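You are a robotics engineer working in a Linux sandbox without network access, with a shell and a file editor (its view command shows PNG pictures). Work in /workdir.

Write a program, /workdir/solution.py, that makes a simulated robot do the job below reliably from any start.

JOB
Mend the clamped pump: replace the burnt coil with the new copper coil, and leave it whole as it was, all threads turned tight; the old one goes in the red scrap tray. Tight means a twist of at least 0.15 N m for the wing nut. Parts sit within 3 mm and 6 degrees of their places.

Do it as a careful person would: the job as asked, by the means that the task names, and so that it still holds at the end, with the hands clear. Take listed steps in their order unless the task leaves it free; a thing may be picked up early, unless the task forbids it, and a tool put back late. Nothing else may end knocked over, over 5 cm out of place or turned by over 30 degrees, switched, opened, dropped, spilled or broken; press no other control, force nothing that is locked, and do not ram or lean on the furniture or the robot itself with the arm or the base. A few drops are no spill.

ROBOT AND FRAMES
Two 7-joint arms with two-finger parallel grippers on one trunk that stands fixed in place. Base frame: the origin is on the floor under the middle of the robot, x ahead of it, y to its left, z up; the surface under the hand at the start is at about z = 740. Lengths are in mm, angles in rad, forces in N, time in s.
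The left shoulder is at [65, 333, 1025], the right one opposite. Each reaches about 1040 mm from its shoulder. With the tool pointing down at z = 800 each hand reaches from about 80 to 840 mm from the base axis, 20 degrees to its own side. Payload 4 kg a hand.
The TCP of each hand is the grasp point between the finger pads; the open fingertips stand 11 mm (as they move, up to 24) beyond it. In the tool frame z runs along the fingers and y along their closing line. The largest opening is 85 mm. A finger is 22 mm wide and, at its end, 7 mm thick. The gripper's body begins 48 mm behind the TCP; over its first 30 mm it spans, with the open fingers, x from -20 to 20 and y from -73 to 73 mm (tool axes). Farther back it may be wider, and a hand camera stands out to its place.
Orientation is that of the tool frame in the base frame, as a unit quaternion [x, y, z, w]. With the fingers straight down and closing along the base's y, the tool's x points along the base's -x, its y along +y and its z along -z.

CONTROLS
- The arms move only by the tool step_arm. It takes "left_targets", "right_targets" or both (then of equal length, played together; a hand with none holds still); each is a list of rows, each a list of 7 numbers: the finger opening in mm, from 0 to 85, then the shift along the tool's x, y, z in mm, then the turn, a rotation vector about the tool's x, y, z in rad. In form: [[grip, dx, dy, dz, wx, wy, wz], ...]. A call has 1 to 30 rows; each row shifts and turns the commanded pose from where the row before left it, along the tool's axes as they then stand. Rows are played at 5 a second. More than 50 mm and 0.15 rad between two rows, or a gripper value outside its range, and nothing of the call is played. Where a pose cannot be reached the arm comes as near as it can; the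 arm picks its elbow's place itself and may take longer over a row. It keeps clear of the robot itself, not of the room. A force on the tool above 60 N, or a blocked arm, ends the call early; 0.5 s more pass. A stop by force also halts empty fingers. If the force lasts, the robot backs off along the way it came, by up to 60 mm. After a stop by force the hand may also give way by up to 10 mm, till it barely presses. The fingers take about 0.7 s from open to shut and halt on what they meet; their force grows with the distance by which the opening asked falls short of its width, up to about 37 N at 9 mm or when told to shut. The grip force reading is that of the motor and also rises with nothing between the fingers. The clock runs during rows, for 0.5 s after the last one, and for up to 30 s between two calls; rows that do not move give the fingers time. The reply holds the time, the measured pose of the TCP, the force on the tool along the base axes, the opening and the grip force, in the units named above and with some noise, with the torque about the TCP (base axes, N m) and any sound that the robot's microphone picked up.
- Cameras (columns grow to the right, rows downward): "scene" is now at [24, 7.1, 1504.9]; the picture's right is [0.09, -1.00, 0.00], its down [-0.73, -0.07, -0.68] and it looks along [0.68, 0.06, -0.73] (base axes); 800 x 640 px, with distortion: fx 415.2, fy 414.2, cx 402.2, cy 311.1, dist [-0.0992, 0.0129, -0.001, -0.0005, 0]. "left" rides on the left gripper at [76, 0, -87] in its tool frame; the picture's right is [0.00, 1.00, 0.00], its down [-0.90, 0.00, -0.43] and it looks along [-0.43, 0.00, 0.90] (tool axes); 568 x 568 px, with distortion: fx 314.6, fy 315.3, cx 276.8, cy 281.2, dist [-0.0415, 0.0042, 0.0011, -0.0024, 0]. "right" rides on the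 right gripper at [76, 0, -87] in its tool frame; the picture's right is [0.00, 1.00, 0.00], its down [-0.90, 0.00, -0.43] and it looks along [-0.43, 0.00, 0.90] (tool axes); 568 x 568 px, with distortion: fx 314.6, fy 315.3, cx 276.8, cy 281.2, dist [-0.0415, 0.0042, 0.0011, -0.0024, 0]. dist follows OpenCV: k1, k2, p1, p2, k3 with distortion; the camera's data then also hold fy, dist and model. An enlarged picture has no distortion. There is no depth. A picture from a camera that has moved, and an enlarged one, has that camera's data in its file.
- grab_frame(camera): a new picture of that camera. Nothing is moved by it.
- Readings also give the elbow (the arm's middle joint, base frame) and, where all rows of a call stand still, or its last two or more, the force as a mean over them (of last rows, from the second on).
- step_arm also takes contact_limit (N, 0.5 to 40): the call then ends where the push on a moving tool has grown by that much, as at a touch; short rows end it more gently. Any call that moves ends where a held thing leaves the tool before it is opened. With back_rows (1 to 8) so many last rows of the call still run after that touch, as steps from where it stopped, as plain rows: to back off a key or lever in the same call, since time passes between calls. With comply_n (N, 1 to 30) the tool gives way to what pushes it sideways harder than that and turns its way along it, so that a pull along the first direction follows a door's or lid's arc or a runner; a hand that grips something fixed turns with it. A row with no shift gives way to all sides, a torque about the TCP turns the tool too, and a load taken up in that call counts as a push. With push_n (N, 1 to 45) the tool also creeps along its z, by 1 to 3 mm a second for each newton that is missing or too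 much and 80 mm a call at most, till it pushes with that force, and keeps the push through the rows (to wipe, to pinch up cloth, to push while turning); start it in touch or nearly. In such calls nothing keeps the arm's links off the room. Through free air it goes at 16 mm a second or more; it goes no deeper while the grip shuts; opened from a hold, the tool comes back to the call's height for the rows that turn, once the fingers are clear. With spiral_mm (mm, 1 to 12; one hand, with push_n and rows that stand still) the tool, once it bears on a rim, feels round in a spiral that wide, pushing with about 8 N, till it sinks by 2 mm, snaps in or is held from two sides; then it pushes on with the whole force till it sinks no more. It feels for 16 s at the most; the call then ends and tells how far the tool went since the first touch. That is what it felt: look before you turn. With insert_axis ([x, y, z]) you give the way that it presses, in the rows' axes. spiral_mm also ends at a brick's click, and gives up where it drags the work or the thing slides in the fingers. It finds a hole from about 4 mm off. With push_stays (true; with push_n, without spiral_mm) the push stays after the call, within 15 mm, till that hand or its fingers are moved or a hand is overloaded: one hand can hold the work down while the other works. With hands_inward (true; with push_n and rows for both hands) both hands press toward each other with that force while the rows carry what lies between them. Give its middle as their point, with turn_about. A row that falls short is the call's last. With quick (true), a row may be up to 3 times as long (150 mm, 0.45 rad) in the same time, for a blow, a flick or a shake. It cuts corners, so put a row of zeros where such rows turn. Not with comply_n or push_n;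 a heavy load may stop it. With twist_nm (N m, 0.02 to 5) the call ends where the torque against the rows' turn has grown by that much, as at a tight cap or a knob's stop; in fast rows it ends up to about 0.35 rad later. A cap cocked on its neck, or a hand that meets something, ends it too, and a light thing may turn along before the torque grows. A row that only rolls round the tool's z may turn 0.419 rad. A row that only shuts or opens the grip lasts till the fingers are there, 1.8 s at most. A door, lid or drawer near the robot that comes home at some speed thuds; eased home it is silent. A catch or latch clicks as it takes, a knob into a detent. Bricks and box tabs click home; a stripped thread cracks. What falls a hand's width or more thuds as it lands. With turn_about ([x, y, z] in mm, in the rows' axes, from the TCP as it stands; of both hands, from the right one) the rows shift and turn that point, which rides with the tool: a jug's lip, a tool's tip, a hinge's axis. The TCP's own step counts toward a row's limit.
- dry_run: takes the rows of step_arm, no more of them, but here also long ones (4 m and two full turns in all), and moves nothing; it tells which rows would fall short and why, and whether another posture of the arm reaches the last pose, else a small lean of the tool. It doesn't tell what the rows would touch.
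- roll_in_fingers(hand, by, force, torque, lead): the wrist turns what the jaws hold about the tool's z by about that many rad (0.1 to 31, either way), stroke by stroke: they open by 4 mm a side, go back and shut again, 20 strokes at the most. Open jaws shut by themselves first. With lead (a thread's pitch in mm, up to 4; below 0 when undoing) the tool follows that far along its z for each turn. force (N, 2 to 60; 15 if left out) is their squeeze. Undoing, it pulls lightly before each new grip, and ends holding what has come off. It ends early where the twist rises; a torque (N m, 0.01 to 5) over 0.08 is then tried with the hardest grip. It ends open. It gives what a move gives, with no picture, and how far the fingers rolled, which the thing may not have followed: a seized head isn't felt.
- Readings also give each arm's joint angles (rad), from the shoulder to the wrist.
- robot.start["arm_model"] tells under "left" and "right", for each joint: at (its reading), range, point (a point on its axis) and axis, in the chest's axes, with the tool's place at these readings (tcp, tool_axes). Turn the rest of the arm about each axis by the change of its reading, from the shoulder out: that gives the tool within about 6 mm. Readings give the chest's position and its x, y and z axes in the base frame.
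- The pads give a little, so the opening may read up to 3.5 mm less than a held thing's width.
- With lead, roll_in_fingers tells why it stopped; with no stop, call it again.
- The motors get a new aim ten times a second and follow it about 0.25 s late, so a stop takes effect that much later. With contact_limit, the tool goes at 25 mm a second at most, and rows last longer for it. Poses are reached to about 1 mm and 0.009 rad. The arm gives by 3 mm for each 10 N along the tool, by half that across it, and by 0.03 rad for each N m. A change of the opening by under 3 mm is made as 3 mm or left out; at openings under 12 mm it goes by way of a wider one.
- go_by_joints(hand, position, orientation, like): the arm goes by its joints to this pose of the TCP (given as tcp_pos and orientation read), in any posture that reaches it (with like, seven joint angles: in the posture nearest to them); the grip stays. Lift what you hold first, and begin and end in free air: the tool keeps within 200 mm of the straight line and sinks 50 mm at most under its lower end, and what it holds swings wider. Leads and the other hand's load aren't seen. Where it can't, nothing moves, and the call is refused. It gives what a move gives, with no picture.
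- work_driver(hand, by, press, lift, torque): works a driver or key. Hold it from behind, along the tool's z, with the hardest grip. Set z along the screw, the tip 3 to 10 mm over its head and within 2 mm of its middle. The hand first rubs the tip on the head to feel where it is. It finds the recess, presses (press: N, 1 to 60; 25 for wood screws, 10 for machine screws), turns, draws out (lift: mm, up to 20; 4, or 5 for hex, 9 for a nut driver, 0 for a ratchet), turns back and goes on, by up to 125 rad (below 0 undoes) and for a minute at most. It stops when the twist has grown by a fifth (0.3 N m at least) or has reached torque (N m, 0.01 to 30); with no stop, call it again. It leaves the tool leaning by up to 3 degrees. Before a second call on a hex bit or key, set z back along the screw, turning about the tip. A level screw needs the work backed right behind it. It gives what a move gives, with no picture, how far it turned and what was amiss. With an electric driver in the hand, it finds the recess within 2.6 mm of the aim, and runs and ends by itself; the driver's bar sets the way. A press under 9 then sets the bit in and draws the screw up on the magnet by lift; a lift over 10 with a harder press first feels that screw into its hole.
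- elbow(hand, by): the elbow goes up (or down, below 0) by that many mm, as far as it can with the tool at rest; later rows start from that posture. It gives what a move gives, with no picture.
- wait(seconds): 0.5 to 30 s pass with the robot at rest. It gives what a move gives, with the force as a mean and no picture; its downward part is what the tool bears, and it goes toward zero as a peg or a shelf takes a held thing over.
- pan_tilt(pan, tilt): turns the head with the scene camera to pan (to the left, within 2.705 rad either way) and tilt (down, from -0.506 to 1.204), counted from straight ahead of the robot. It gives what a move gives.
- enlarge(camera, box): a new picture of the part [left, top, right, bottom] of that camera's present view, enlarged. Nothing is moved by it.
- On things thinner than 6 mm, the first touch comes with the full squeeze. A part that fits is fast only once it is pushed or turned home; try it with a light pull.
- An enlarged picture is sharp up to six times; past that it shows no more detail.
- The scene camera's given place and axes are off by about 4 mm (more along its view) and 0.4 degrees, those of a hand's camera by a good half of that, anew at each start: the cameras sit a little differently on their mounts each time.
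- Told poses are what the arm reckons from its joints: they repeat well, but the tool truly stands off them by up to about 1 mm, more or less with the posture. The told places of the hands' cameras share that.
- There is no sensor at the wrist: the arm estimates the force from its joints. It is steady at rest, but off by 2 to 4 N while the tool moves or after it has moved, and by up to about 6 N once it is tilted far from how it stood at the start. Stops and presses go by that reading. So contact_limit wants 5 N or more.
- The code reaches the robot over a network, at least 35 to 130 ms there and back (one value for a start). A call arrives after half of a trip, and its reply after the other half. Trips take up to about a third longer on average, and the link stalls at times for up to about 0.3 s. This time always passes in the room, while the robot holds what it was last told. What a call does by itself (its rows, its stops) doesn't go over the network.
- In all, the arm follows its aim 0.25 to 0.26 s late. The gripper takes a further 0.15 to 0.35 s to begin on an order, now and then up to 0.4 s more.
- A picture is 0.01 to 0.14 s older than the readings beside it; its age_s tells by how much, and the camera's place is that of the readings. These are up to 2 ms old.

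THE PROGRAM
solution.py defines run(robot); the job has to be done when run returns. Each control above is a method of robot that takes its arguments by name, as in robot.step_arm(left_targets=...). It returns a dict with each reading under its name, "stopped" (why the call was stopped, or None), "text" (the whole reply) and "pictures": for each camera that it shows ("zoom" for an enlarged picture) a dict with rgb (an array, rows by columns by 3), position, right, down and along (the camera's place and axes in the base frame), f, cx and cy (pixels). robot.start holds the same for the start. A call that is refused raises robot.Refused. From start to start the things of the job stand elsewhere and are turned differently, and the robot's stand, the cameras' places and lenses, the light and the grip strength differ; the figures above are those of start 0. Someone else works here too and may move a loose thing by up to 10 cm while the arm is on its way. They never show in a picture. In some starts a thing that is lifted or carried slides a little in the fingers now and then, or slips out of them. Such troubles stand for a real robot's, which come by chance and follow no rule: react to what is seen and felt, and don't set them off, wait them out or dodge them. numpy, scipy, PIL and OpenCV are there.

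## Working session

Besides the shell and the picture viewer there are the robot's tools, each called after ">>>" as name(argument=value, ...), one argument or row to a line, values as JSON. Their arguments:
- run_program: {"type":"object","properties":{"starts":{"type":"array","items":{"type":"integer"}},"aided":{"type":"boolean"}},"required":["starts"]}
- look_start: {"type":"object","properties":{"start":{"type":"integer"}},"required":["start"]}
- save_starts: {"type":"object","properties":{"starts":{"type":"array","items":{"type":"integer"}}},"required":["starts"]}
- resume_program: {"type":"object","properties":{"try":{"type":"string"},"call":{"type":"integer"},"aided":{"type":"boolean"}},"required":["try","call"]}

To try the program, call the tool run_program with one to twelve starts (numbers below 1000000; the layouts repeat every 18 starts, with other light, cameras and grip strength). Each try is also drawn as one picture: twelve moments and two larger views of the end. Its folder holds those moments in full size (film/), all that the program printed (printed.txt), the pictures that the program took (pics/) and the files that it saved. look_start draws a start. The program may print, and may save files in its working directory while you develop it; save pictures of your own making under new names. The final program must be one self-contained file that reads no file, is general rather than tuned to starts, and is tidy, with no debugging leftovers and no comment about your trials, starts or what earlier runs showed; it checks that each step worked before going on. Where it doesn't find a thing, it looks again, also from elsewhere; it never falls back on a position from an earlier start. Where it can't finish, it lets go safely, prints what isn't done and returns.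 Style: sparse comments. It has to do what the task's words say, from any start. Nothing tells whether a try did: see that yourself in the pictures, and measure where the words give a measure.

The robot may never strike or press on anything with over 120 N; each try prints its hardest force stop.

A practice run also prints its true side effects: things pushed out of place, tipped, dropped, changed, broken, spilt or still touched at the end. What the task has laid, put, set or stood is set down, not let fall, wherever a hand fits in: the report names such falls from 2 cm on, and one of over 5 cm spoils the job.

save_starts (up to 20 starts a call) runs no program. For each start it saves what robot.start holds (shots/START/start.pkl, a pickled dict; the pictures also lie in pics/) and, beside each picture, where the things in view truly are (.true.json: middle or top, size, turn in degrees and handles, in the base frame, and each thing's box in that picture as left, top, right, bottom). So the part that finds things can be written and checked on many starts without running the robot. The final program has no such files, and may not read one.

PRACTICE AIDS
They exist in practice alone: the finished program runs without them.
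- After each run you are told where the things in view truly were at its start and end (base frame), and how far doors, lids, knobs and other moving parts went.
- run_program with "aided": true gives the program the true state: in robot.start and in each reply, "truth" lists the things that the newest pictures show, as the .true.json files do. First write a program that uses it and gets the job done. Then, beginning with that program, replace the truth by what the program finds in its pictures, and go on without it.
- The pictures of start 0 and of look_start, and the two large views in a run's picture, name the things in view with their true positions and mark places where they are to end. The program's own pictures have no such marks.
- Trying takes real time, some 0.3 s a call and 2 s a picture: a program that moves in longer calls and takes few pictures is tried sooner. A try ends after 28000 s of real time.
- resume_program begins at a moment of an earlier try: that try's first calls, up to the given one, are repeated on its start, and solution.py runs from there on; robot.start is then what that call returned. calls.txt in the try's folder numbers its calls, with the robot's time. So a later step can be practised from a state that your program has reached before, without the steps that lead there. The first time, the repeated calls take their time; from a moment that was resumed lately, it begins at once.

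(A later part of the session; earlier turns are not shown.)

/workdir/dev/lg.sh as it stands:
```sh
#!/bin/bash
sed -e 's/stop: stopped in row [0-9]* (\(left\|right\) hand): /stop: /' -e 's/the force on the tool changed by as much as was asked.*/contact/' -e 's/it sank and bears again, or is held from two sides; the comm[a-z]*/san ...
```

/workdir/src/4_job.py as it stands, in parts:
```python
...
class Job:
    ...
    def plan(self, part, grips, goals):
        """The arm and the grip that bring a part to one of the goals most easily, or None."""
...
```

```bash
cd /workdir && cat > dev/g.sh <<'E'
#!/bin/bash
for s in ${@:2}; do echo "== $s"; /workdir/dev/lg.sh $1 start$s | awk '/DROP/ {p=1} p' | grep 'plan .*low\|plan.*None\|search .*->\|Trying\|Stopped\|STOOD\|DROP\|MOVED\|Error\|make_room' | grep -v 'flaw 0.0 low 0 slant -\?0 ' | sed -e 's/^ *\([0-9]*\) [0-9.]* /\1 /' -e 's/\(left\|right\) wing //' -e 's/-> [0-9]* [0-9]* //' -e 's/ foot [0-9.]*//' -e 's/Trying again: //' -e 's/\.0\([],]\)/\1/g' | cut -c1-110; done
E
chmod +x dev/g.sh; dev/g.sh 024 2 5 8 16
```

```text
== 2
138 DROP 0
145 search nut -> bench [437.2 80.8 756.2] y-100.8 l179.4 TRUE [438, 80] y233.0 t180
145 plan nut left w13.5 flaw 1.3 low 0 slant -14 roll 0 -> lean 100
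165 search nut -> bench [ 556.5 -134.2 739.9] y61.7 l0.0 TRUE [556, -135] y242.0 t0
165 STOOD after 1 in 56 s TRUE [556, -135] y242.0 t0
181 DROP 1
186 search nut -> bench [512.8 310.9 739.9] y-73.9 l0.0 TRUE [514, 310] y106.0 t0
186 STOOD after 0 in 6 s TRUE [514, 310] y106.0 t0
201 DROP 2
206 search nut -> bench [573.4 174.1 756.8] y12.9 l179.4 TRUE [574, 174] y109.0 t180
206 plan nut left w13.5 flaw 1.3 low 0 slant -14 roll 0 -> lean 99
the fingers missed the nut
218 plan nut left w13.4 flaw 1.4 low 0 slant -0 roll 0 -> lean 113
228 search nut -> bench [575.6 228.7 756.5] y-67.1 l178.8 TRUE [576, 228] y110.0 t180
228 plan nut left w13.5 flaw 1.3 low 0 slant -14 roll -0 -> lean 99
253 search nut -> bench [ 552.9 -124. 737.2] y168.5 l0.9 TRUE [554, -125] y-11.0 t0
253 plan nut left w3.2 flaw 0.0 low 0 slant 1 roll -1 -> lean 0
253 STOOD after 3 in 130 s TRUE [554, -125] y-11.0 t0
253 plan nut left w3.2 flaw 0.0 low 0 slant 1 roll -1 -> lean 0
266 DROP 3
274 search nut -> bench [598.3 19.3 739.9] y-127.7 l0.0 TRUE [599, 18] y52.0 t0
274 STOOD after 0 in 18 s TRUE [599, 18] y52.0 t0
290 DROP 4
295 search nut -> bench [619. 285.3 744.7] y27.4 l89.4 TRUE [618, 293] y-79.0 t90
295 plan nut left w29.5 flaw 2.6 low 1 slant -14 roll -2 -> lean 17
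the fingers missed the nut
308 plan nut left w29.3 flaw 4.0 low 1 slant 29 roll -0 -> lean 26
318 search nut -> bench [618.7 274.5 739.9] y70.2 l0.0 TRUE [619, 274] y250.0 t0
318 STOOD after 2 in 60 s TRUE [619, 274] y250.0 t0
332 DROP 5
337 search nut -> bench [479.1 120.2 739.9] y68.5 l0.0 TRUE [480, 120] y249.0 t0
337 STOOD after 0 in 7 s TRUE [480, 120] y249.0 t0
353 DROP 6
358 search nut -> bench [553.3 248.1 748.6] y-15.8 l119.0 TRUE [556, 255] y-15.0 t120
358 plan nut left w30.2 flaw 3.0 low 1 slant -29 roll 0 -> lean 24
the fingers missed the nut
375 plan nut left w30.2 flaw 3.0 low 1 slant -29 roll 0 -> lean 23
the fingers missed the nut
385 plan nut left w29.8 flaw 2.9 low 1 slant -29 roll 0 -> lean 26
the fingers missed the nut
401 plan nut left w30.2 flaw 3.0 low 1 slant -29 roll 1 -> lean 23
the fingers missed the nut
417 plan nut left w30.2 flaw 2.1 low 1 slant 0 roll -1 -> lean 84
440 search nut -> bench [ 567.4 -121.2 750.7] y-44.8 l120.3 TRUE [573, -116] y-44.0 t120
440 plan nut left w29.8 flaw 2.9 low 1 slant 29 roll -1 -> lean 57
470 search nut -> bench [ 569.3 -120.2 750.3] y-44.0 l120.0 TRUE [575, -115] y-44.0 t120
470 plan nut left w30.2 flaw 2.1 low 1 slant 0 roll 0 -> lean 54
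the nut slipped out of the fingers
486 search nut -> bench [ 556.1 -136.2 739.9] y-135.1 l0.0 TRUE [556, -137] y225.0 t0
486 STOOD after 7 in 251 s TRUE [556, -137] y225.0 t0
502 DROP 7
507 search nut -> bench [536.5 273.1 739.9] y74.0 l0.0 TRUE [537, 272] y74.0 t0
507 STOOD after 0 in 6 s TRUE [537, 272] y74.0 t0
== 5
147 DROP 0
154 search nut -> bench [ 565. -247.6 745.1] y-70.7 l90.8 TRUE [573, -248] y1.0 t90
154 plan nut right w29.3 flaw 3.3 low 1 slant -29 roll -0 -> lean 17
the fingers missed the nut
168 plan nut right w29.1 flaw 3.0 low 1 slant -14 roll -0 -> lean 17
178 search nut -> bench [ 568.2 -251. 743.5] y-132.3 l90.7 TRUE [576, -255] y155.0 t90
178 plan nut right w29.2 flaw 3.3 low 1 slant 29 roll -0 -> lean 28
the fingers missed the nut
196 plan nut right w29.4 flaw 3.2 low 1 slant -29 roll 1 -> lean 17
the right hand fell short of its aim
292 search nut -> bench [ 564. -249.5 744.1] y154.7 l43.1 TRUE [557, -249] y156.0 t44
292 plan nut right w13.4 flaw 1.3 low 0 slant 14 roll -0 -> lean 0
311 STOOD after 5 in 529 s TRUE [570, -261] y33.0 t0
326 DROP 1
331 search nut -> bench [ 464.7 -185.6 739.8] y58.7 l0.0 TRUE [464, -186] y59.0 t0
331 STOOD after 0 in 4 s TRUE [464, -186] y59.0 t0
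344 DROP 2
349 search nut -> bench [462.4 64.1 739.8] y3.7 l0.0 TRUE [462, 64] y4.0 t0
349 STOOD after 0 in 4 s TRUE [462, 64] y4.0 t0
363 DROP 3
383 search nut -> bench [ 552.3 -145.2 756.9] y65.6 l178.7 TRUE [552, -146] y89.0 t180
383 plan nut right w13.5 flaw 1.3 low 1 slant 43 roll 1 -> lean 104
409 search nut -> bench [ 526.4 -268.2 739.8] y60.6 l0.0 TRUE [525, -269] y61.0 t0
409 STOOD after 1 in 136 s TRUE [525, -269] y61.0 t0
418 DROP 4
423 search nut -> bench [ 525.8 -269.2 739.8] y59.5 l0.0 TRUE [525, -269] y60.0 t0
423 STOOD after 0 in 4 s TRUE [525, -269] y60.0 t0
436 DROP 5
442 search nut -> bench [ 492.2 -183.9 756.5] y158.2 l178.6 TRUE [491, -184] y117.0 t180
442 plan nut right w13.5 flaw 1.3 low 0 slant -14 roll 1 -> lean 101
463 search nut -> bench [334.4 -1.2 739.8] y77.4 l0.0 TRUE [334, -2] y77.0 t0
463 STOOD after 1 in 62 s TRUE [334, -2] y77.0 t0
477 DROP 6
486 search nut -> bench [ 450.9 -317.9 737.7] y64.8 l0.6 TRUE [450, -317] y65.0 t0
486 STOOD after 0 in 5 s TRUE [450, -317] y65.0 t0
499 DROP 7
506 search nut -> bench [ 655.2 -267.9 745.7] y-24.9 l96.3 TRUE [659, -260] y60.0 t90
506 plan nut right w30.8 flaw 3.0 low 1 slant -29 roll 0 -> lean 23
515 TRUE MOVED pump leaflet [ 3. -1. 0. 0.] since 514
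the right hand met something on its way
515 plan nut right w29.0 flaw 3.9 low 1 slant 29 roll 0 -> lean 28
the fingers missed the nut
532 plan nut right w29.1 flaw 4.1 low 1 slant 0 roll 0 -> lean 25
544 search nut -> bench [ 640.2 -292. 744.9] y-71.2 l90.3 TRUE [649, -292] y0.0 t90
544 plan nut right w29.1 flaw 4.4 low 1 slant 0 roll 0 -> lean 24
the nut slipped out of the fingers
568 search nut -> bench [ 515.9 -324.2 756.5] y-162.0 l178.5 TRUE [515, -324] y225.0 t180
568 plan nut right w13.5 flaw 1.3 low 0 slant -14 roll 0 -> lean 101
592 search nut -> bench [334.9 -0.7 739.8] y76.8 l0.0 TRUE [334, -1] y77.0 t0
592 STOOD after 5 in 217 s TRUE [334, -1] y77.0 t0
== 8
129 DROP 0
134 search nut -> bench [556.6 248.1 756.5] y97.4 l179.1 TRUE [556, 248] y265.0 t180
134 plan nut left w13.4 flaw 1.3 low 0 slant -14 roll -0 -> lean 99
159 search nut -> bench [445.8 154.9 740. ] y96.5 l0.0 TRUE [445, 155] y-84.0 t0
159 STOOD after 1 in 63 s TRUE [445, 155] y-84.0 t0
173 DROP 1
178 search nut -> bench [447.8 250.8 744.6] y154.0 l88.3 TRUE [446, 242] y261.0 t90
178 plan nut left w29.5 flaw 2.8 low 1 slant -14 roll 3 -> lean 17
196 STOOD after 1 in 50 s TRUE [447, 164] y137.0 t0
206 DROP 2
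211 search nut -> bench [451.5 164.2 740. ] y-51.3 l0.0 TRUE [450, 164] y128.0 t0
211 STOOD after 0 in 4 s TRUE [450, 164] y128.0 t0
228 DROP 3
234 search nut -> bench [511.2 124.4 757. ] y58.4 l178.9 TRUE [511, 124] y205.0 t180
234 plan nut left w13.5 flaw 1.3 low 0 slant -14 roll 0 -> lean 101
the nut slipped out of the fingers
254 search nut -> bench [532.5 130. 746.8] y-37.7 l88.9 TRUE [539, 134] y214.0 t90
254 plan nut left w18.1 flaw 2.5 low 1 slant -29 roll 0 -> lean 89
283 search nut -> bench [456.1 171.3 746.9] y-84.2 l119.1 TRUE [464, 171] y-87.0 t120
283 plan nut left w30.2 flaw 2.0 low 1 slant 0 roll 0 -> lean 85
the nut slipped out of the fingers
304 search nut -> bench [510.4 164.5 750.8] y-147.4 l120.2 TRUE [514, 157] y213.0 t120
304 plan nut left w30.0 flaw 5.7 low 1 slant 43 roll -0 -> lean 45
the left hand met something on its way
313 plan nut left w20.4 flaw 7.9 low 1 slant -29 roll -11 -> lean 24
the fingers missed the nut
326 plan nut left w28.6 flaw 4.2 low 1 slant -29 roll 0 -> lean 114
the nut slipped out of the fingers
352 search nut -> bench [507.3 55.9 744.5] y149.2 l91.3 TRUE [504, 48] y255.0 t90
352 plan nut left w29.6 flaw 3.4 low 1 slant 0 roll 1 -> lean 25
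375 STOOD after 7 in 340 s TRUE [456, 276] y183.0 t0
391 DROP 4
397 search nut -> bench [528.8 152.3 756.2] y119.1 l179.8 TRUE [528, 153] y67.0 t180
397 plan nut left w13.4 flaw 1.1 low 1 slant -43 roll -0 -> lean 71
424 search nut -> bench [444.3 159.8 740. ] y42.2 l0.0 TRUE [443, 160] y222.0 t0
424 STOOD after 1 in 73 s TRUE [443, 160] y222.0 t0
438 DROP 5
448 search nut -> bench [700.7 26.8 744.4] y14.3 l90.0 TRUE [700, 35] y267.0 t90
448 plan nut left w29.5 flaw 3.1 low 1 slant 29 roll 2 -> lean 27
the left hand met something on its way
456 plan nut left w30.1 flaw 2.8 low 1 slant -14 roll -0 -> lean 23
the left hand fell short of its aim
465 plan nut left w29.3 flaw 3.6 low 1 slant 29 roll 0 -> lean 28
the left hand met something on its way
475 plan nut left w30.2 flaw 2.1 low 1 slant -29 roll -10 -> lean 17
the left hand fell short of its aim
485 plan nut left w29.4 flaw 4.2 low 1 slant -29 roll -4 -> lean 17
the fingers missed the nut
500 plan nut left w29.4 flaw 4.3 low 1 slant 29 roll 4 -> lean 27
513 search nut -> bench [745.2 5.5 747.8] y120.0 l91.5 TRUE [735, 3] y11.0 t90
513 plan nut left w28.8 flaw 6.4 low 1 slant 14 roll 0 -> lean 51
the fingers missed the nut
532 plan nut right w27.1 flaw 4.7 low 1 slant -14 roll -0 -> lean 80
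558 search nut -> bench [739.4 13.6 746.2] y112.5 l91.1 TRUE [730, 13] y3.0 t90
558 plan nut left w18.0 flaw 4.4 low 1 slant -43 roll 0 -> lean 91
the fingers missed the nut
577 plan nut left w18.1 flaw 3.9 low 1 slant 43 roll -0 -> lean 90
590 search nut -> bench [716.9 -15.4 745.7] y-13.7 l93.0 TRUE [715, -7] y94.0 t90
590 STOOD after 9 in 317 s TRUE [715, -7] y94.0 t90
590 plan nut None
TypeError: cannot unpack non-iterable NoneType object
TypeError: cannot unpack non-iterable NoneType object
== 16
147 DROP 0
152 search nut -> bench [622.8 91.6 745.6] y-42.1 l90.0 TRUE [631, 98] y72.0 t90
152 plan nut left w30.1 flaw 2.3 low 1 slant -0 roll 0 -> lean 24
171 STOOD after 1 in 48 s TRUE [550, 170] y0.0 t0
187 DROP 1
192 search nut -> bench [520.9 287.6 741. ] y-68.1 l0.0 TRUE [522, 288] y-68.0 t0
192 STOOD after 0 in 5 s TRUE [522, 288] y-68.0 t0
205 DROP 2
210 search nut -> bench [555.7 145.4 741. ] y39.1 l0.0 TRUE [557, 145] y39.0 t0
210 STOOD after 0 in 5 s TRUE [557, 145] y39.0 t0
225 DROP 3
230 search nut -> bench [560.9 378.6 747.3] y32.9 l90.2 TRUE [555, 385] y-39.0 t90
230 plan nut left w29.2 flaw 3.1 low 1 slant -14 roll 0 -> lean 17
the fingers missed the nut
241 plan nut left w29.4 flaw 3.2 low 1 slant 29 roll -0 -> lean 27
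the fingers missed the nut
253 plan nut left w29.5 flaw 3.4 low 1 slant 29 roll -0 -> lean 26
260 search nut -> bench [559.2 384.4 750.8] y104.2 l119.6 TRUE [553, 383] y-76.0 t120
260 plan nut right w30.0 flaw 3.5 low 1 slant -43 roll -0 -> lean 17
Stopped: it found no way there; nothing moved. Not done: gym.
```

```bash
cd /workdir; ls; wc -l src/*; cat mk.sh; cat src/1_shapes.py src/2_vision.py
```

```text
dev
mk.sh
pics
runs
shots
solution.py
src
start0
  269 src/1_shapes.py
  299 src/2_vision.py
  146 src/3_arm.py
  907 src/4_job.py
 1621 total
#!/bin/bash
cd /workdir
if [ "$1" = final ]; then cat src/*.py > solution.py; else cat src/*.py dev/log.py $1 > solution.py; fi
python3 -c "import runpy; runpy.run_path('solution.py')" && wc -l solution.py
"""Replace the burnt coil of the clamped pump.

Things are found by fitting wire models of them to enlarged camera pictures.
Poses are 4x4 matrices in mm; a part's origin is the middle of its underside.
"""
import contextlib
import copy
import functools
import itertools
import operator

import cv2
import numpy as np
from scipy.spatial.transform import Rotation

PI = np.pi
X, Y, Z = np.eye(3)
inv = np.linalg.inv
norm = np.linalg.norm
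rank = operator.itemgetter(0)


# ---------------------------------------------------------------- geometry

def unit(v):
    return v / np.maximum(norm(v, axis=-1, keepdims=True), 1e-9)


def wrap(angle):
    return (angle + PI) % (2 * PI) - PI


def turn(vector):
    return Rotation.from_rotvec(vector).as_matrix()


def rotvec(matrix):
    return Rotation.from_matrix(matrix[:3, :3]).as_rotvec()


def frame(point=(0, 0, 0), axes=np.eye(3)):
    pose = np.eye(4)
    pose[:3, :3], pose[:3, 3] = axes, point
    return pose


def apply(pose, points):
    return np.asarray(points, float) @ pose[:3, :3].T + pose[:3, 3]


def raised(pose, height):
    return frame(Z * height) @ pose


def nudged(pose, shift, spin, centre):
    """The pose turned about a point, then shifted, both in base axes."""
    return frame(centre + shift, turn(spin)) @ frame(-centre) @ pose


def spun(pose, angle, axis=Z):
    return nudged(pose, 0, axis * angle, pose[:3, 3])


def apart(a, b):
    """The level distance of two poses."""
    return norm(a[:2, 3] - b[:2, 3])


def angle_about(axis, a, b):
    return np.arctan2(axis @ np.cross(a, b), a @ b)


def downward(yaw, pitch=0.0):
    """Tool axes with the fingers down; at no yaw they close along y."""
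    return turn(Z * yaw) @ turn(Y * pitch) @ np.diag([-1.0, 1.0, -1.0])


def heading(pose):
    return np.arctan2(pose[1, 0] - pose[0, 1], pose[0, 0] + pose[1, 1])


def lean(pose):
    return np.arccos(np.clip(pose[2, 2], -1, 1))


def levelled(pose):
    return frame(pose[:3, 3], turn(Z * heading(pose)))


def slant(tool):
    """How far a tool is tipped about its closing line; its camera is on top where that is above zero."""
    return np.arctan2(tool[2, 0], -tool[2, 2])


def fan(reach, step):
    """Values to both sides of zero, the smallest first."""
    ticks = np.arange(-np.ceil(reach / step), np.ceil(reach / step) + 1) * step
    return ticks[np.argsort(np.abs(ticks))]


def grid(reach, step, u=X, v=Y):
    ticks = fan(reach, step)
    a, b = (m.ravel() for m in np.meshgrid(ticks, ticks))
    keep = np.hypot(a, b) <= reach + step / 2
    return np.outer(a[keep], u) + np.outer(b[keep], v)


# ------------------------------------------------------------------ shapes

class Prism:
    """A convex outline drawn out along z; a hole has rims but no body."""

    def __init__(self, outline, z0, z1, tint=None, hole=False):
        a = np.array(outline, float)
        if np.sum(a[:, 0] * np.roll(a[:, 1], -1) - a[:, 1] * np.roll(a[:, 0], -1)) < 0:
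            a = a[::-1]
        b, count = np.roll(a, -1, 0), len(a)
        side = unit(np.c_[b[:, 1] - a[:, 1], a[:, 0] - b[:, 0], np.zeros(count)])
        up = np.tile(Z, (count, 1))
        a0, b0, a1, b1 = (np.c_[q, np.full(count, z)] for z in (z0, z1) for q in (a, b))
        self.tint, self.hole = tint, hole
        self.normals = np.r_[side, [Z, -Z]]
        self.offsets = np.r_[np.sum(side * a0, 1), z1, -z0]
        # An edge is its two ends and the normals of its two faces.
        if hole:
            edges = [(a1, b1, up, up), (a0, b0, -up, -up)]
        else:
            edges = [(a1, b1, side, up), (a0, b0, side, -up), (a0, a1, side, np.roll(side, 1, 0))]
        self.edges = np.concatenate(edges, 1)

    def at(self, pose):
        other = copy.copy(self)
        other.normals = self.normals @ pose[:3, :3].T
        other.offsets = self.offsets + other.normals @ pose[:3, 3]
        other.edges = self.edges @ pose[:3, :3].T
        other.edges[:2] += pose[:3, 3]
        return other


def box(x, y, half_x, half_y, z0, z1, tint=None, hole=False, corner=0):
    arc = np.linspace(0, PI / 2, 5 if corner else 1)
    outline = [(x + sx * (half_x - corner + corner * np.cos(t)), y + sy * (half_y - corner + corner * np.sin(t)))
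               for sx, sy in ((1, 1), (-1, 1), (-1, -1), (1, -1)) for t in arc[::sx * sy]]
    return Prism(outline, z0, z1, tint, hole)


def disc(x, y, radius, z0, z1, tint=None, hole=False, sides=None):
    sides = sides or (16 if radius < 5 else 24 if radius < 12 else 40)
    t = np.arange(sides) * 2 * PI / sides
    radius *= 1 + (PI / sides) ** 2 / 3
    return Prism(np.c_[x + radius * np.cos(t), y + radius * np.sin(t)], z0, z1, tint, hole)


class Shape:
    """Prisms that form one rigid thing, with points along their edges."""

    def __init__(self, prisms, spacing=1.5):
        self.prisms = prisms
        self.solids = [p for p in prisms if not p.hole]
        a, b, first, second = np.concatenate([p.edges for p in prisms], 1)
        counts = np.maximum(1, np.round(norm(b - a, axis=1) / spacing)).astype(int)
        i = np.repeat(np.arange(len(a)), counts)
        t = np.concatenate([(np.arange(c) + 0.5) / c for c in counts])[:, None]
        points = a[i] + t * (b - a)[i]
        buried = sum(((points @ s.normals.T - s.offsets).max(1) < -0.3) for s in self.solids) > 0
        order = np.random.default_rng(0).permutation(np.flatnonzero(~buried))
        i = i[order]
        self.points, self.tangents = points[order], unit(b - a)[i]
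        self.faces = first[i], second[i]
        bend = np.sum(first[i] * second[i], 1)
        self.rounded = (bend > 0.9) & (bend < 0.9999)
        self.middle = (a.min(0) + a.max(0)) / 2
        self.radius = norm(a - self.middle, axis=1).max()

    def entry(self, origins, rays, slack=0.2):
        """For each solid, at which multiple of its ray each line enters it."""
        found = []
        for solid in self.solids:
            rate = rays @ solid.normals.T
            rate[np.abs(rate) < 1e-9] = 1e-9
            t = (solid.offsets - slack - origins @ solid.normals.T) / rate
            near = np.where(rate < 0, t, 0).max(1).clip(0)
            found.append(np.where(near < np.where(rate > 0, t, np.inf).min(1), near, np.inf))
        return np.array(found)

    def hides(self, points, eye):
        return self.entry(points, eye - points).min(0) < 1

    def facing(self, eye, most):
        """Indices of the edge points that show from a place."""
        first, second = (np.sum((eye - self.points) * n, 1) > 0 for n in self.faces)
        i = np.flatnonzero(np.where(self.rounded, first != second, first | second))[:most]
        return i[~self.hides(self.points[i], eye)]

    def gaps(self, points):
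        """Roughly, the distances of the points from the body; below zero inside it."""
        return np.min([(points @ s.normals.T - s.offsets).max(1) for s in self.solids], 0)


def joined(members):
    return Shape([p.at(pose) for shape, pose in members for p in shape.prisms], 2.0)


BOTH = (-1, 1)
ACROSS_X = frame(axes=np.c_[Y, Z, X])
ACROSS_Y = frame(axes=np.c_[X, Z, -Y])
STUD_Y, STUD_TOP, LEG_Y, PLATE = 53.0, 127.0, 21.0, 9.5

STAND = Shape(
    [box(0, 0, 54.8, 84.8, 0, PLATE, 'blue'), box(0, 0, 25.9, 62.4, PLATE, 23.5), box(0, 0, 16.8, 2, 23.5, 62)]
    + [disc(46 * s, 76 * t, 4.45, PLATE, 12.6, sides=6) for s in BOTH for t in BOTH]
    + [p for s in BOTH for p in (disc(0, STUD_Y * s, 6.35, 23.5, 96), disc(0, STUD_Y * s, 2.85, 96, 126.6),
                                 box(0, LEG_Y * s, 8.85, 6.75, 23.5, 89.7))], 2.0)


def coil_shape(flange, wire):
    return Shape([box(0, 0, 19, 17, 0, 1.8, flange), box(0, 0, 19, 17, 36.2, 38, flange),
                  box(0, 0, 17.5, 15.6, 1.8, 36.2, wire, corner=6), box(0, 0, 9.4, 7.45, 0, 38, hole=True)], 1.0)


COIL, BURNT_COIL = coil_shape('pale', 'red'), coil_shape('dark', 'dark')
COIL_BODY = Shape([box(0, 0, 19, 17, 0, 38)])
BRIDGE = Shape(
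    [box(0, 0, 16.95, 37.9, 0, 8.9, 'blue')]
    + [p for s in BOTH for p in (box(0, LEG_Y * s, 9.7, 7.8, 0, 8.9, hole=True), box(0, 27 * s, 23, 3, 4.2, 4.8))], 1.0)
RING = Shape([disc(0, 0, 26.45, 0, 7.7, 'red'), disc(0, 0, 21.15, 0, 7.75)], 1.0)
HUB = Shape([disc(0, 0, 5.8, 38, 52.2, 'pale')])
BARE_HOUSING = Shape(
    [disc(0, 0, 13.2, 0, 23.5, 'dark'), disc(0, 0, 27.8, 23.5, 31.3, 'dark'), box(0, 0, 6.9, 47, 23.5, 30.7, 'dark')]
    + [p for s in BOTH for p in (disc(0, STUD_Y * s, 8.9, 23.5, 39, 'dark'),
                                 disc(0, STUD_Y * s, 3.35, 23.5, 39, hole=True))] + HUB.prisms)
HOUSING = Shape(BARE_HOUSING.prisms + [p.at(frame(31.3 * Z)) for p in RING.prisms])
COVER = Shape(
    [disc(0, 0, 28, 0, 21.8, 'pale'), disc(0, 0, 13.9, 21.8, 46, 'pale'), disc(0, 0, 15.2, 39.5, 41.5, 'pale'),
     disc(0, 0, 10.8, 23, 46, hole=True), disc(0, 0, 24, 0, 18, hole=True),
     disc(0, 10.7, 8.5, -56, -20, 'pale').at(ACROSS_X)]
    + [p for s in BOTH for p in (box(0, 37 * s, 7, 11, 0, 5.7, 'pale'), disc(0, STUD_Y * s, 9, 0, 5.7, 'pale'),
                                 disc(0, STUD_Y * s, 3.4, 0, 5.7, hole=True))])
NUT = Shape(
    [disc(0, 0, 6.7, 0, 9, 'pale'), disc(0, 0, 3.3, 0, 9, hole=True)]
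    + [Prism([(5.1 * s, 2.5), (14 * s, 7.6), (15.15 * s, 18), (9.3 * s, 18), (5.1 * s, 9)], -1.5, 1.5).at(ACROSS_Y)
       for s in BOTH], 0.6)
TRAY_FLOOR = 4.0
TRAY = Shape([box(0, 0, 65, 50, 2, 34.3, 'red', corner=8), box(0, 0, 62.4, 47.4, 2, 34.3, hole=True, corner=6)], 2.5)
TRAY_WALLS = Shape([box(0, 0, 65, 50, 0, TRAY_FLOOR)]
                   + [p for s in BOTH for p in (box(63 * s, 0, 2, 50, 0, 35), box(0, 48 * s, 65, 2, 0, 35))], 5.0)


def fingertip(opening):
    """How far the fingertips stand beyond the TCP; they swing out as they shut."""
    return np.sqrt(57.5 ** 2 - (opening / 2 - 5.7) ** 2) - 33


@functools.lru_cache(None)
def hand_shape(opening, whole=True):
    """The gripper in the tool frame; whole, with its camera and the wrist."""
    tip, half = fingertip(opening), opening / 2
    prisms = [box(0, 0, 20, 37, -100, -48 if whole else -58)]
    if whole:
        prisms += [disc(0, 0, 42, -140, -78, sides=16), disc(0, 0, 48, -300, -140, sides=16),
                   box(80, 0, 22, 20, -120, -76), box(50, 0, 25, 48, -185, -140)]
    for s in BOTH:
        finger = [(half + 7, tip - 8), (half + 12, tip - 12), (half + 18, tip - 40), (half + 31, tip - 55),
                  (half + 31, tip - 68), (half + 1, tip - 55), (half + 1, tip - 37)]
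        link = [(half + 1, tip - 42), (half + 12, tip - 42), (half + 31, -80), (7, -80)]
        prisms += [box(0, s * (half + 3.5), 11, 3.5, tip - 37.5, tip),
                   Prism(np.array(finger) * [s, 1], -13.5, 13.5).at(ACROSS_X),
                   Prism(np.array(link) * [s, 1], -20, 20).at(ACROSS_X)]
    return Shape(prisms, 5.0)


# ------------------------------------------------------------------ vision

def chroma(rgb):
    """Redness, blueness and lightness of colours."""
    r, g, b = np.moveaxis(rgb.astype(np.float32) + 4, -1, 0)
    return np.log(r / g), np.log(b / g), g


def tinted(rgb, tint):
    redness, blueness, light = chroma(rgb)
    warmth = redness - blueness
    if tint == 'red':
        return (redness > 0.33) & (light > 20)
    if tint == 'blue':
        return (warmth < -0.06) & (redness < 0.02) & (blueness > 0)
    if tint == 'pale':
        return (np.abs(warmth) < 0.24) & (redness > -0.2) & (light > 55)
    return (light < 60) | ((light < 150) & (warmth < 0.24))


def white_balance(rgb):
    """The gains that make the lightest things in a picture grey."""
    pixels = cv2.blur(np.asarray(rgb), (3, 3)).reshape(-1, 3)
    pixels = pixels[pixels.max(1) < 250]
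    white = np.median(pixels[pixels.min(1) >= np.percentile(pixels.min(1), 98)], 0)
    return np.clip(white[1] / white, 0.85, 1.2)


def camera_pose(picture):
    return frame(picture['position'], np.c_[picture['right'], picture['down'], picture['along']])


class Shot:
    """An undistorted picture, its camera, and the known things that may hide others."""

    def __init__(self, picture, mount, gains=1.0, blockers=()):
        self.rgb = np.uint8(np.minimum(np.asarray(picture['rgb']) * gains, 255))
        self.f, self.centre = picture['f'], np.array([picture['cx'], picture['cy']])
        self.told = camera_pose(picture)
        self.pose = self.told @ mount
        self.blockers = list(blockers)
        self.size = np.array(self.rgb.shape[1::-1])
        self.tone = np.sqrt(self.rgb.astype(np.float32) * 255)
        self.smooth = cv2.GaussianBlur(self.tone, (0, 0), 1.0)

    @property
    def eye(self):
        return self.pose[:3, 3]

    def project(self, points):
        local = apply(inv(self.pose), points)
        return self.centre + self.f * local[..., :2] / np.maximum(local[..., 2:], 1)

    def rays(self, uv):
        return np.c_[(uv - self.centre) / self.f, np.ones(len(uv))] @ self.pose[:3, :3].T

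    def inside(self, uv, border=3):
        return ((uv >= border) & (uv < self.size - border)).all(-1)

    def scale(self, point):
        """Pixels to the mm at a point."""
        return self.f / max((point - self.eye) @ self.pose[:3, 2], 10)

    def sample(self, image, uv):
        uv = uv.astype(np.float32)
        return cv2.remap(image, uv[..., 0], uv[..., 1], cv2.INTER_LINEAR, borderMode=cv2.BORDER_REPLICATE)

    def blocked(self, points, others=()):
        hidden = np.zeros(len(points), bool)
        for shape, pose in [*self.blockers, *others]:
            back = inv(pose)
            hidden |= shape.hides(apply(back, points), apply(back, self.eye))
        return hidden

    def outline(self, shape, pose, others=(), most=1500):
        """The visible edge points of a thing, their pixels and the edges' normals there."""
        i = shape.facing(apply(inv(pose), self.eye), most)
        points, tangents = apply(pose, shape.points[i]), shape.tangents[i] @ pose[:3, :3].T
        uv = self.project(points)
        along = self.project(points + 0.1 * tangents) - uv
        clear = ~self.blocked(points, others)
        keep = clear & self.inside(uv) & (norm(along, axis=1) > 0.02 * self.scale(apply(pose, shape.middle)))
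        keep &= clear.sum() > 0.3 * len(clear)  # a sliver would fit anywhere
        return points[keep], uv[keep], unit(along[keep])[:, ::-1] * [1, -1]

    def edges_near(self, uv, normals, reach):
        """How far along each normal an edge lies, and how clear it is (0 to 1)."""
        steps = np.arange(-np.ceil(reach) - 1, np.ceil(reach) + 1.1, 0.5)
        line = uv[:, None] + steps[:, None] * normals[:, None]
        tangents = normals[:, None, ::-1] * [1, -1]
        left, mid, right = (self.sample(self.smooth, line + a * tangents) for a in (-1.5, 0, 1.5))
        profile = (left + mid + right) / 3
        across = norm(profile[:, 2:] - profile[:, :-2], axis=2)
        lengthwise = norm(right - left, axis=2)[:, 2:-2] / 3
        inner, steps = across[:, 1:-1], steps[2:-2]
        peak = (inner >= across[:, 2:]) & (inner > across[:, :-2]) & (inner > 2 * lengthwise) & (inner > 2.5)
        merit = peak * np.minimum(inner, 20) * np.exp(-(1.3 * steps / reach) ** 2)
        i, j = np.arange(len(uv)), merit.argmax(1)
        a, b, c = across[i, j], across[i, j + 1], across[i, j + 2]
        offset = steps[j] + np.clip(0.25 * (a - c) / np.minimum(a - 2 * b + c, -1e-6), -0.5, 0.5)
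        return offset, peak[i, j] * np.minimum(b / 10, 1)

    def edge_maps(self, shrink):
        """How much each pixel of a shrunk copy looks like an edge, for eight directions."""
        small = cv2.resize(self.tone, None, fx=shrink, fy=shrink, interpolation=cv2.INTER_AREA)
        small = cv2.GaussianBlur(small, (0, 0), 0.7)
        gx, gy = (cv2.Sobel(small, cv2.CV_32F, a, 1 - a) / 8 for a in (1, 0))
        total = (gx * gx + gy * gy).sum(2) + 1e-6
        maps = []
        for angle in np.arange(8) * PI / 8:
            energy = ((np.cos(angle) * gx + np.sin(angle) * gy) ** 2).sum(2).astype(np.float32)
            response = energy / (energy + 25) * (energy / total) ** 4
            response = (response + cv2.dilate(response, np.ones((3, 3)))) / 2
            maps.append(np.pad(response - 0.6 * cv2.GaussianBlur(response, (0, 0), 6), 1))
        return np.array(maps)

    def tint_share(self, shape, pose, others=()):
        """The share of a thing's visible surface that has the colour it should."""
        middle = apply(pose, shape.middle)
        uv = self.project(middle) + grid(1, 0.06)[:, :2] * shape.radius * self.scale(middle)
        uv = uv[self.inside(uv)]
        if not len(uv):
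            return 0.0
        rays, back = self.rays(uv), inv(pose)
        t = shape.entry(apply(back, self.eye)[None], rays @ back[:3, :3].T, 0.6)
        hit = np.flatnonzero(np.isfinite(t.min(0)))
        hit = hit[~self.blocked(self.eye + rays[hit] * t.min(0)[hit, None], others)]
        tints = np.array([s.tint or '' for s in shape.solids])[t.argmin(0)[hit]]
        rgb = self.rgb[uv[hit, 1].astype(int), uv[hit, 0].astype(int)]
        good = sum(tinted(rgb[tints == name], name).sum() for name in set(tints) - {''})
        return good / (np.sum(tints != '') + 3)


def scan(shot, shape, poses, shifts, step, others=(), keep=4):
    """The best few of all the poses at all the shifts, judged by the picture's edges."""
    shrink = min(1.0, 1.6 / (step * shot.scale(apply(poses[0], shape.middle))))
    maps = shot.edge_maps(shrink)
    rows, cols = maps.shape[1:]
    moves = (shifts @ shot.pose[:3, :3]).astype(np.float32)
    found = []
    for pose in poses:
        points, _, normals = shot.outline(shape, pose, others, 320)
        if len(points) < 12:
            continue
        way = np.round(np.arctan2(normals[:, 1], normals[:, 0]) * 8 / PI).astype(int) % 8
        x, y, z = (apply(inv(shot.pose), points).astype(np.float32)[:, None] + moves).transpose(2, 0, 1)
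        u, v = (np.clip(a / z * (shot.f * shrink) + np.float32((c + 0.5) * shrink + 1), 0, top - 1).astype(np.int32)
                for a, c, top in ((x, shot.centre[0], cols), (y, shot.centre[1], rows)))
        weight = 1 / (np.bincount(way)[way] + len(way) / 8)  # one long edge must not outvote the rest
        score = weight.astype(np.float32) @ maps[way[:, None], v, u] * len(way) / (len(way) + 20)
        found.append((score.max(), frame(shifts[score.argmax()]) @ pose))
    best = []
    for _, pose in sorted(found, key=rank, reverse=True):
        probe = shape.points[:30]
        if all(norm(apply(pose, probe) - apply(other, probe), axis=1).mean() > 1.5 * step for other in best):
            best.append(pose)
            if len(best) == keep:
                break
    return best


def pull(shot, shape, pose, reach, others=()):
    """Edge points, their misfit in pixels, its weight, and its change with a shift of the point."""
    points, uv, normals = shot.outline(shape, pose, others)
    if not len(points):
        return points, np.zeros(0), np.zeros(0), points
    reach = max(2.0, reach * shot.scale(apply(pose, shape.middle)))
    offset, clarity = shot.edges_near(uv, normals, reach)
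    x, y, z = apply(inv(shot.pose), points).T
    slope = np.c_[normals, -(normals[:, 0] * x + normals[:, 1] * y) / z] * (shot.f / z)[:, None]
    return points, offset, clarity / (1 + (2.5 * offset / reach) ** 2) / 9, slope @ shot.pose[:3, :3].T


def refine(shot, shape, pose, play, reach, others=(), axes=np.eye(3)):
    """Fit a pose to the edges; play is how freely it may shift and turn along the axes."""
    spread = np.kron(np.eye(2), axes) * np.asarray(play, float)
    start, centre, state = pose, apply(pose, shape.middle), np.zeros(6)
    for share in (1, 0.8, 0.6, 0.4, 0.3, 0.2):
        points, offset, weight, slope = pull(shot, shape, pose, reach * share, others)
        rate = np.c_[slope, np.cross(points - apply(pose, shape.middle), slope)] @ spread
        state += np.linalg.solve(rate.T @ (rate * weight[:, None]) + np.eye(6), rate.T @ (weight * offset) - state)
        pose = nudged(start, *np.split(spread @ state, 2), centre)
    return pose


def agreement(shot, shape, pose, others=()):
    """The share of a thing's edges that the picture shows where the pose puts them; all directions count alike."""
    _, uv, normals = shot.outline(shape, pose, others)
    if not len(uv):
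        return 0.0
    near = max(1.2, 0.35 * shot.scale(apply(pose, shape.middle)))
    offset, clarity = shot.edges_near(uv, normals, 1.5 * near)
    shown = normals.T * np.minimum(2 * clarity, 1) * (np.abs(offset) < near)
    return np.sqrt(abs(np.linalg.det(shown @ normals @ inv(normals.T @ normals + 10 * np.eye(2)))))


def cuts_into(shape, pose, others):
    return any(np.mean(body.gaps(apply(inv(at) @ pose, shape.points[:300])) < -2) > 0.05
               or body is shape and apart(at, pose) < 6 for body, at in others)


def match(shot, shape, poses, shifts, step, play, others=(), axes=np.eye(3), keep=4):
    """The merit and the pose of the best fit of a thing near the poses, of which the first is the likeliest."""
    best = (0.0, poses[0])
    for pose in [poses[0], *scan(shot, shape, poses, shifts, step, others, keep)]:
        pose = refine(shot, shape, pose, play, 1.5 * step, others, axes)
        merit = agreement(shot, shape, pose, others) * min(1.0, 0.3 + 1.4 * shot.tint_share(shape, pose, others))
        if merit > best[0] and not cuts_into(shape, pose, others):
            best = (merit, pose)
    return best


def calibrate(shots, shape, pose):
    """Fit a hand camera's mount and a thing's pose to several shots of the thing."""
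    spread = np.r_[2.5, 2.5, 3.5, [0.005] * 3, 8, 8, 3, 0.0005, 0.0005, 0.03, [0.4] * 3 * len(shots)]
    state, start, mount = np.zeros(len(spread)), pose, np.eye(4)
    for reach in (5, 4, 3, 3, 2.5, 2, 1.5, 1.5, 1, 1, 0.7, 0.5, 0.4):
        stiffness, force = np.eye(len(state)), -state
        for k, shot in enumerate(shots):
            points, offset, weight, slope = pull(shot, shape, pose, reach)
            rate = np.zeros((len(points), len(state)))
            rate[:, :3] = -slope @ shot.pose[:3, :3]
            rate[:, 3:6] = -np.cross(points - shot.eye, slope) @ shot.pose[:3, :3]
            rate[:, 6:12] = np.c_[slope, np.cross(points - pose[:3, 3], slope)]
            rate[:, 12 + 3 * k:15 + 3 * k] = -slope
            rate *= spread
            stiffness = stiffness + rate.T @ (rate * weight[:, None])
            force = force + rate.T @ (weight * offset)
        state = state + np.linalg.solve(stiffness, force)
        value = np.split(state * spread, len(state) // 3)
        mount, pose = frame(value[0], turn(value[1])), nudged(start, value[2], value[3], start[:3, 3])
        for shot, sag in zip(shots, value[4:]):
            shot.pose = frame(sag) @ shot.told @ mount
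    return mount, pose


class Plan:
    """A picture redrawn as a view of the bench from above."""

    CELL = 2.5
    POINTS = np.stack(np.meshgrid(np.arange(150, 950, CELL), np.arange(-650, 750, CELL), indexing='ij'), -1)

    def __init__(self, shot, height):
        uv = shot.project(np.dstack([self.POINTS, np.full(self.POINTS.shape[:2], height)]))
        self.shown = shot.inside(uv)
        self.rgb = shot.sample(cv2.GaussianBlur(shot.rgb, (0, 0), 0.8), uv)

    @classmethod
    def cells(cls, points):
        """The rows and columns in which points lie."""
        index = np.round((points[..., :2] - cls.POINTS[0, 0]) / cls.CELL).astype(int)
        return tuple(np.clip(index, 0, np.array(cls.POINTS.shape[:2]) - 1).T)

    def patches(self, mask, size, least):
        """The middles of the places where the mask is dense, the densest first."""
        cells = max(3, int(size / self.CELL) | 1)
        density = cv2.GaussianBlur((mask & self.shown).astype(np.float32), (0, 0), cells / 3)
        peaks = (density >= cv2.dilate(density, np.ones((cells, cells)))) & (density > least)
        places = []
        for place in self.POINTS[peaks][np.argsort(-density[peaks])]:
            if all(norm(place - other) > size / 2 for other in places):
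                places.append(place)
        return places

    def bare(self, around):
        """Where nothing but the bench top shows."""
        redness, blueness, light = chroma(cv2.GaussianBlur(self.rgb, (0, 0), 1.0))
        near = self.shown & (norm(self.POINTS - around[:2], axis=2) < 350) & (redness > 0.05)
        plain = self.shown & (light > 0.45 * np.median(light[near]))
        for channel, slack in ((redness, 0.09), (blueness, 0.11)):
            plain &= np.abs(channel - np.median(channel[near])) < slack
        shade = np.log(light)
        return plain & (np.abs(shade - cv2.GaussianBlur(shade, (0, 0), 3.0)) < 0.06)


class Camera:
    """One of the robot's cameras; its mount is the error of the place that it is told to have."""

    def __init__(self, robot, name):
        picture = robot.start['pictures'][name]
        self.robot, self.name = robot, name
        self.f, self.centre = picture['f'], np.array([picture['cx'], picture['cy']])
        self.size = np.array(np.shape(picture['rgb'])[1::-1])
        self.pose, self.mount, self.gains = camera_pose(picture), np.eye(4), white_balance(picture['rgb'])

    def shot(self, point=None, radius=None, blockers=()):
        """The whole view, or the part of it around a point."""
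        corner, size = np.zeros(2), self.size
        if point is not None:
            local = apply(inv(self.pose @ self.mount), point)
            scale = self.f / max(local[2], 30)
            size = np.full(2, np.clip(2 * radius * scale, self.size.min() / 6, self.size.min()))
            corner = np.clip(self.centre + scale * local[:2] - size / 2, 0, self.size - size)
        reply = self.robot.enlarge(camera=self.name, box=[int(v) for v in (*corner, *(corner + size))])
        shot = Shot(reply['pictures']['zoom'], self.mount, self.gains, blockers)
        self.pose = shot.told
        return shot
```

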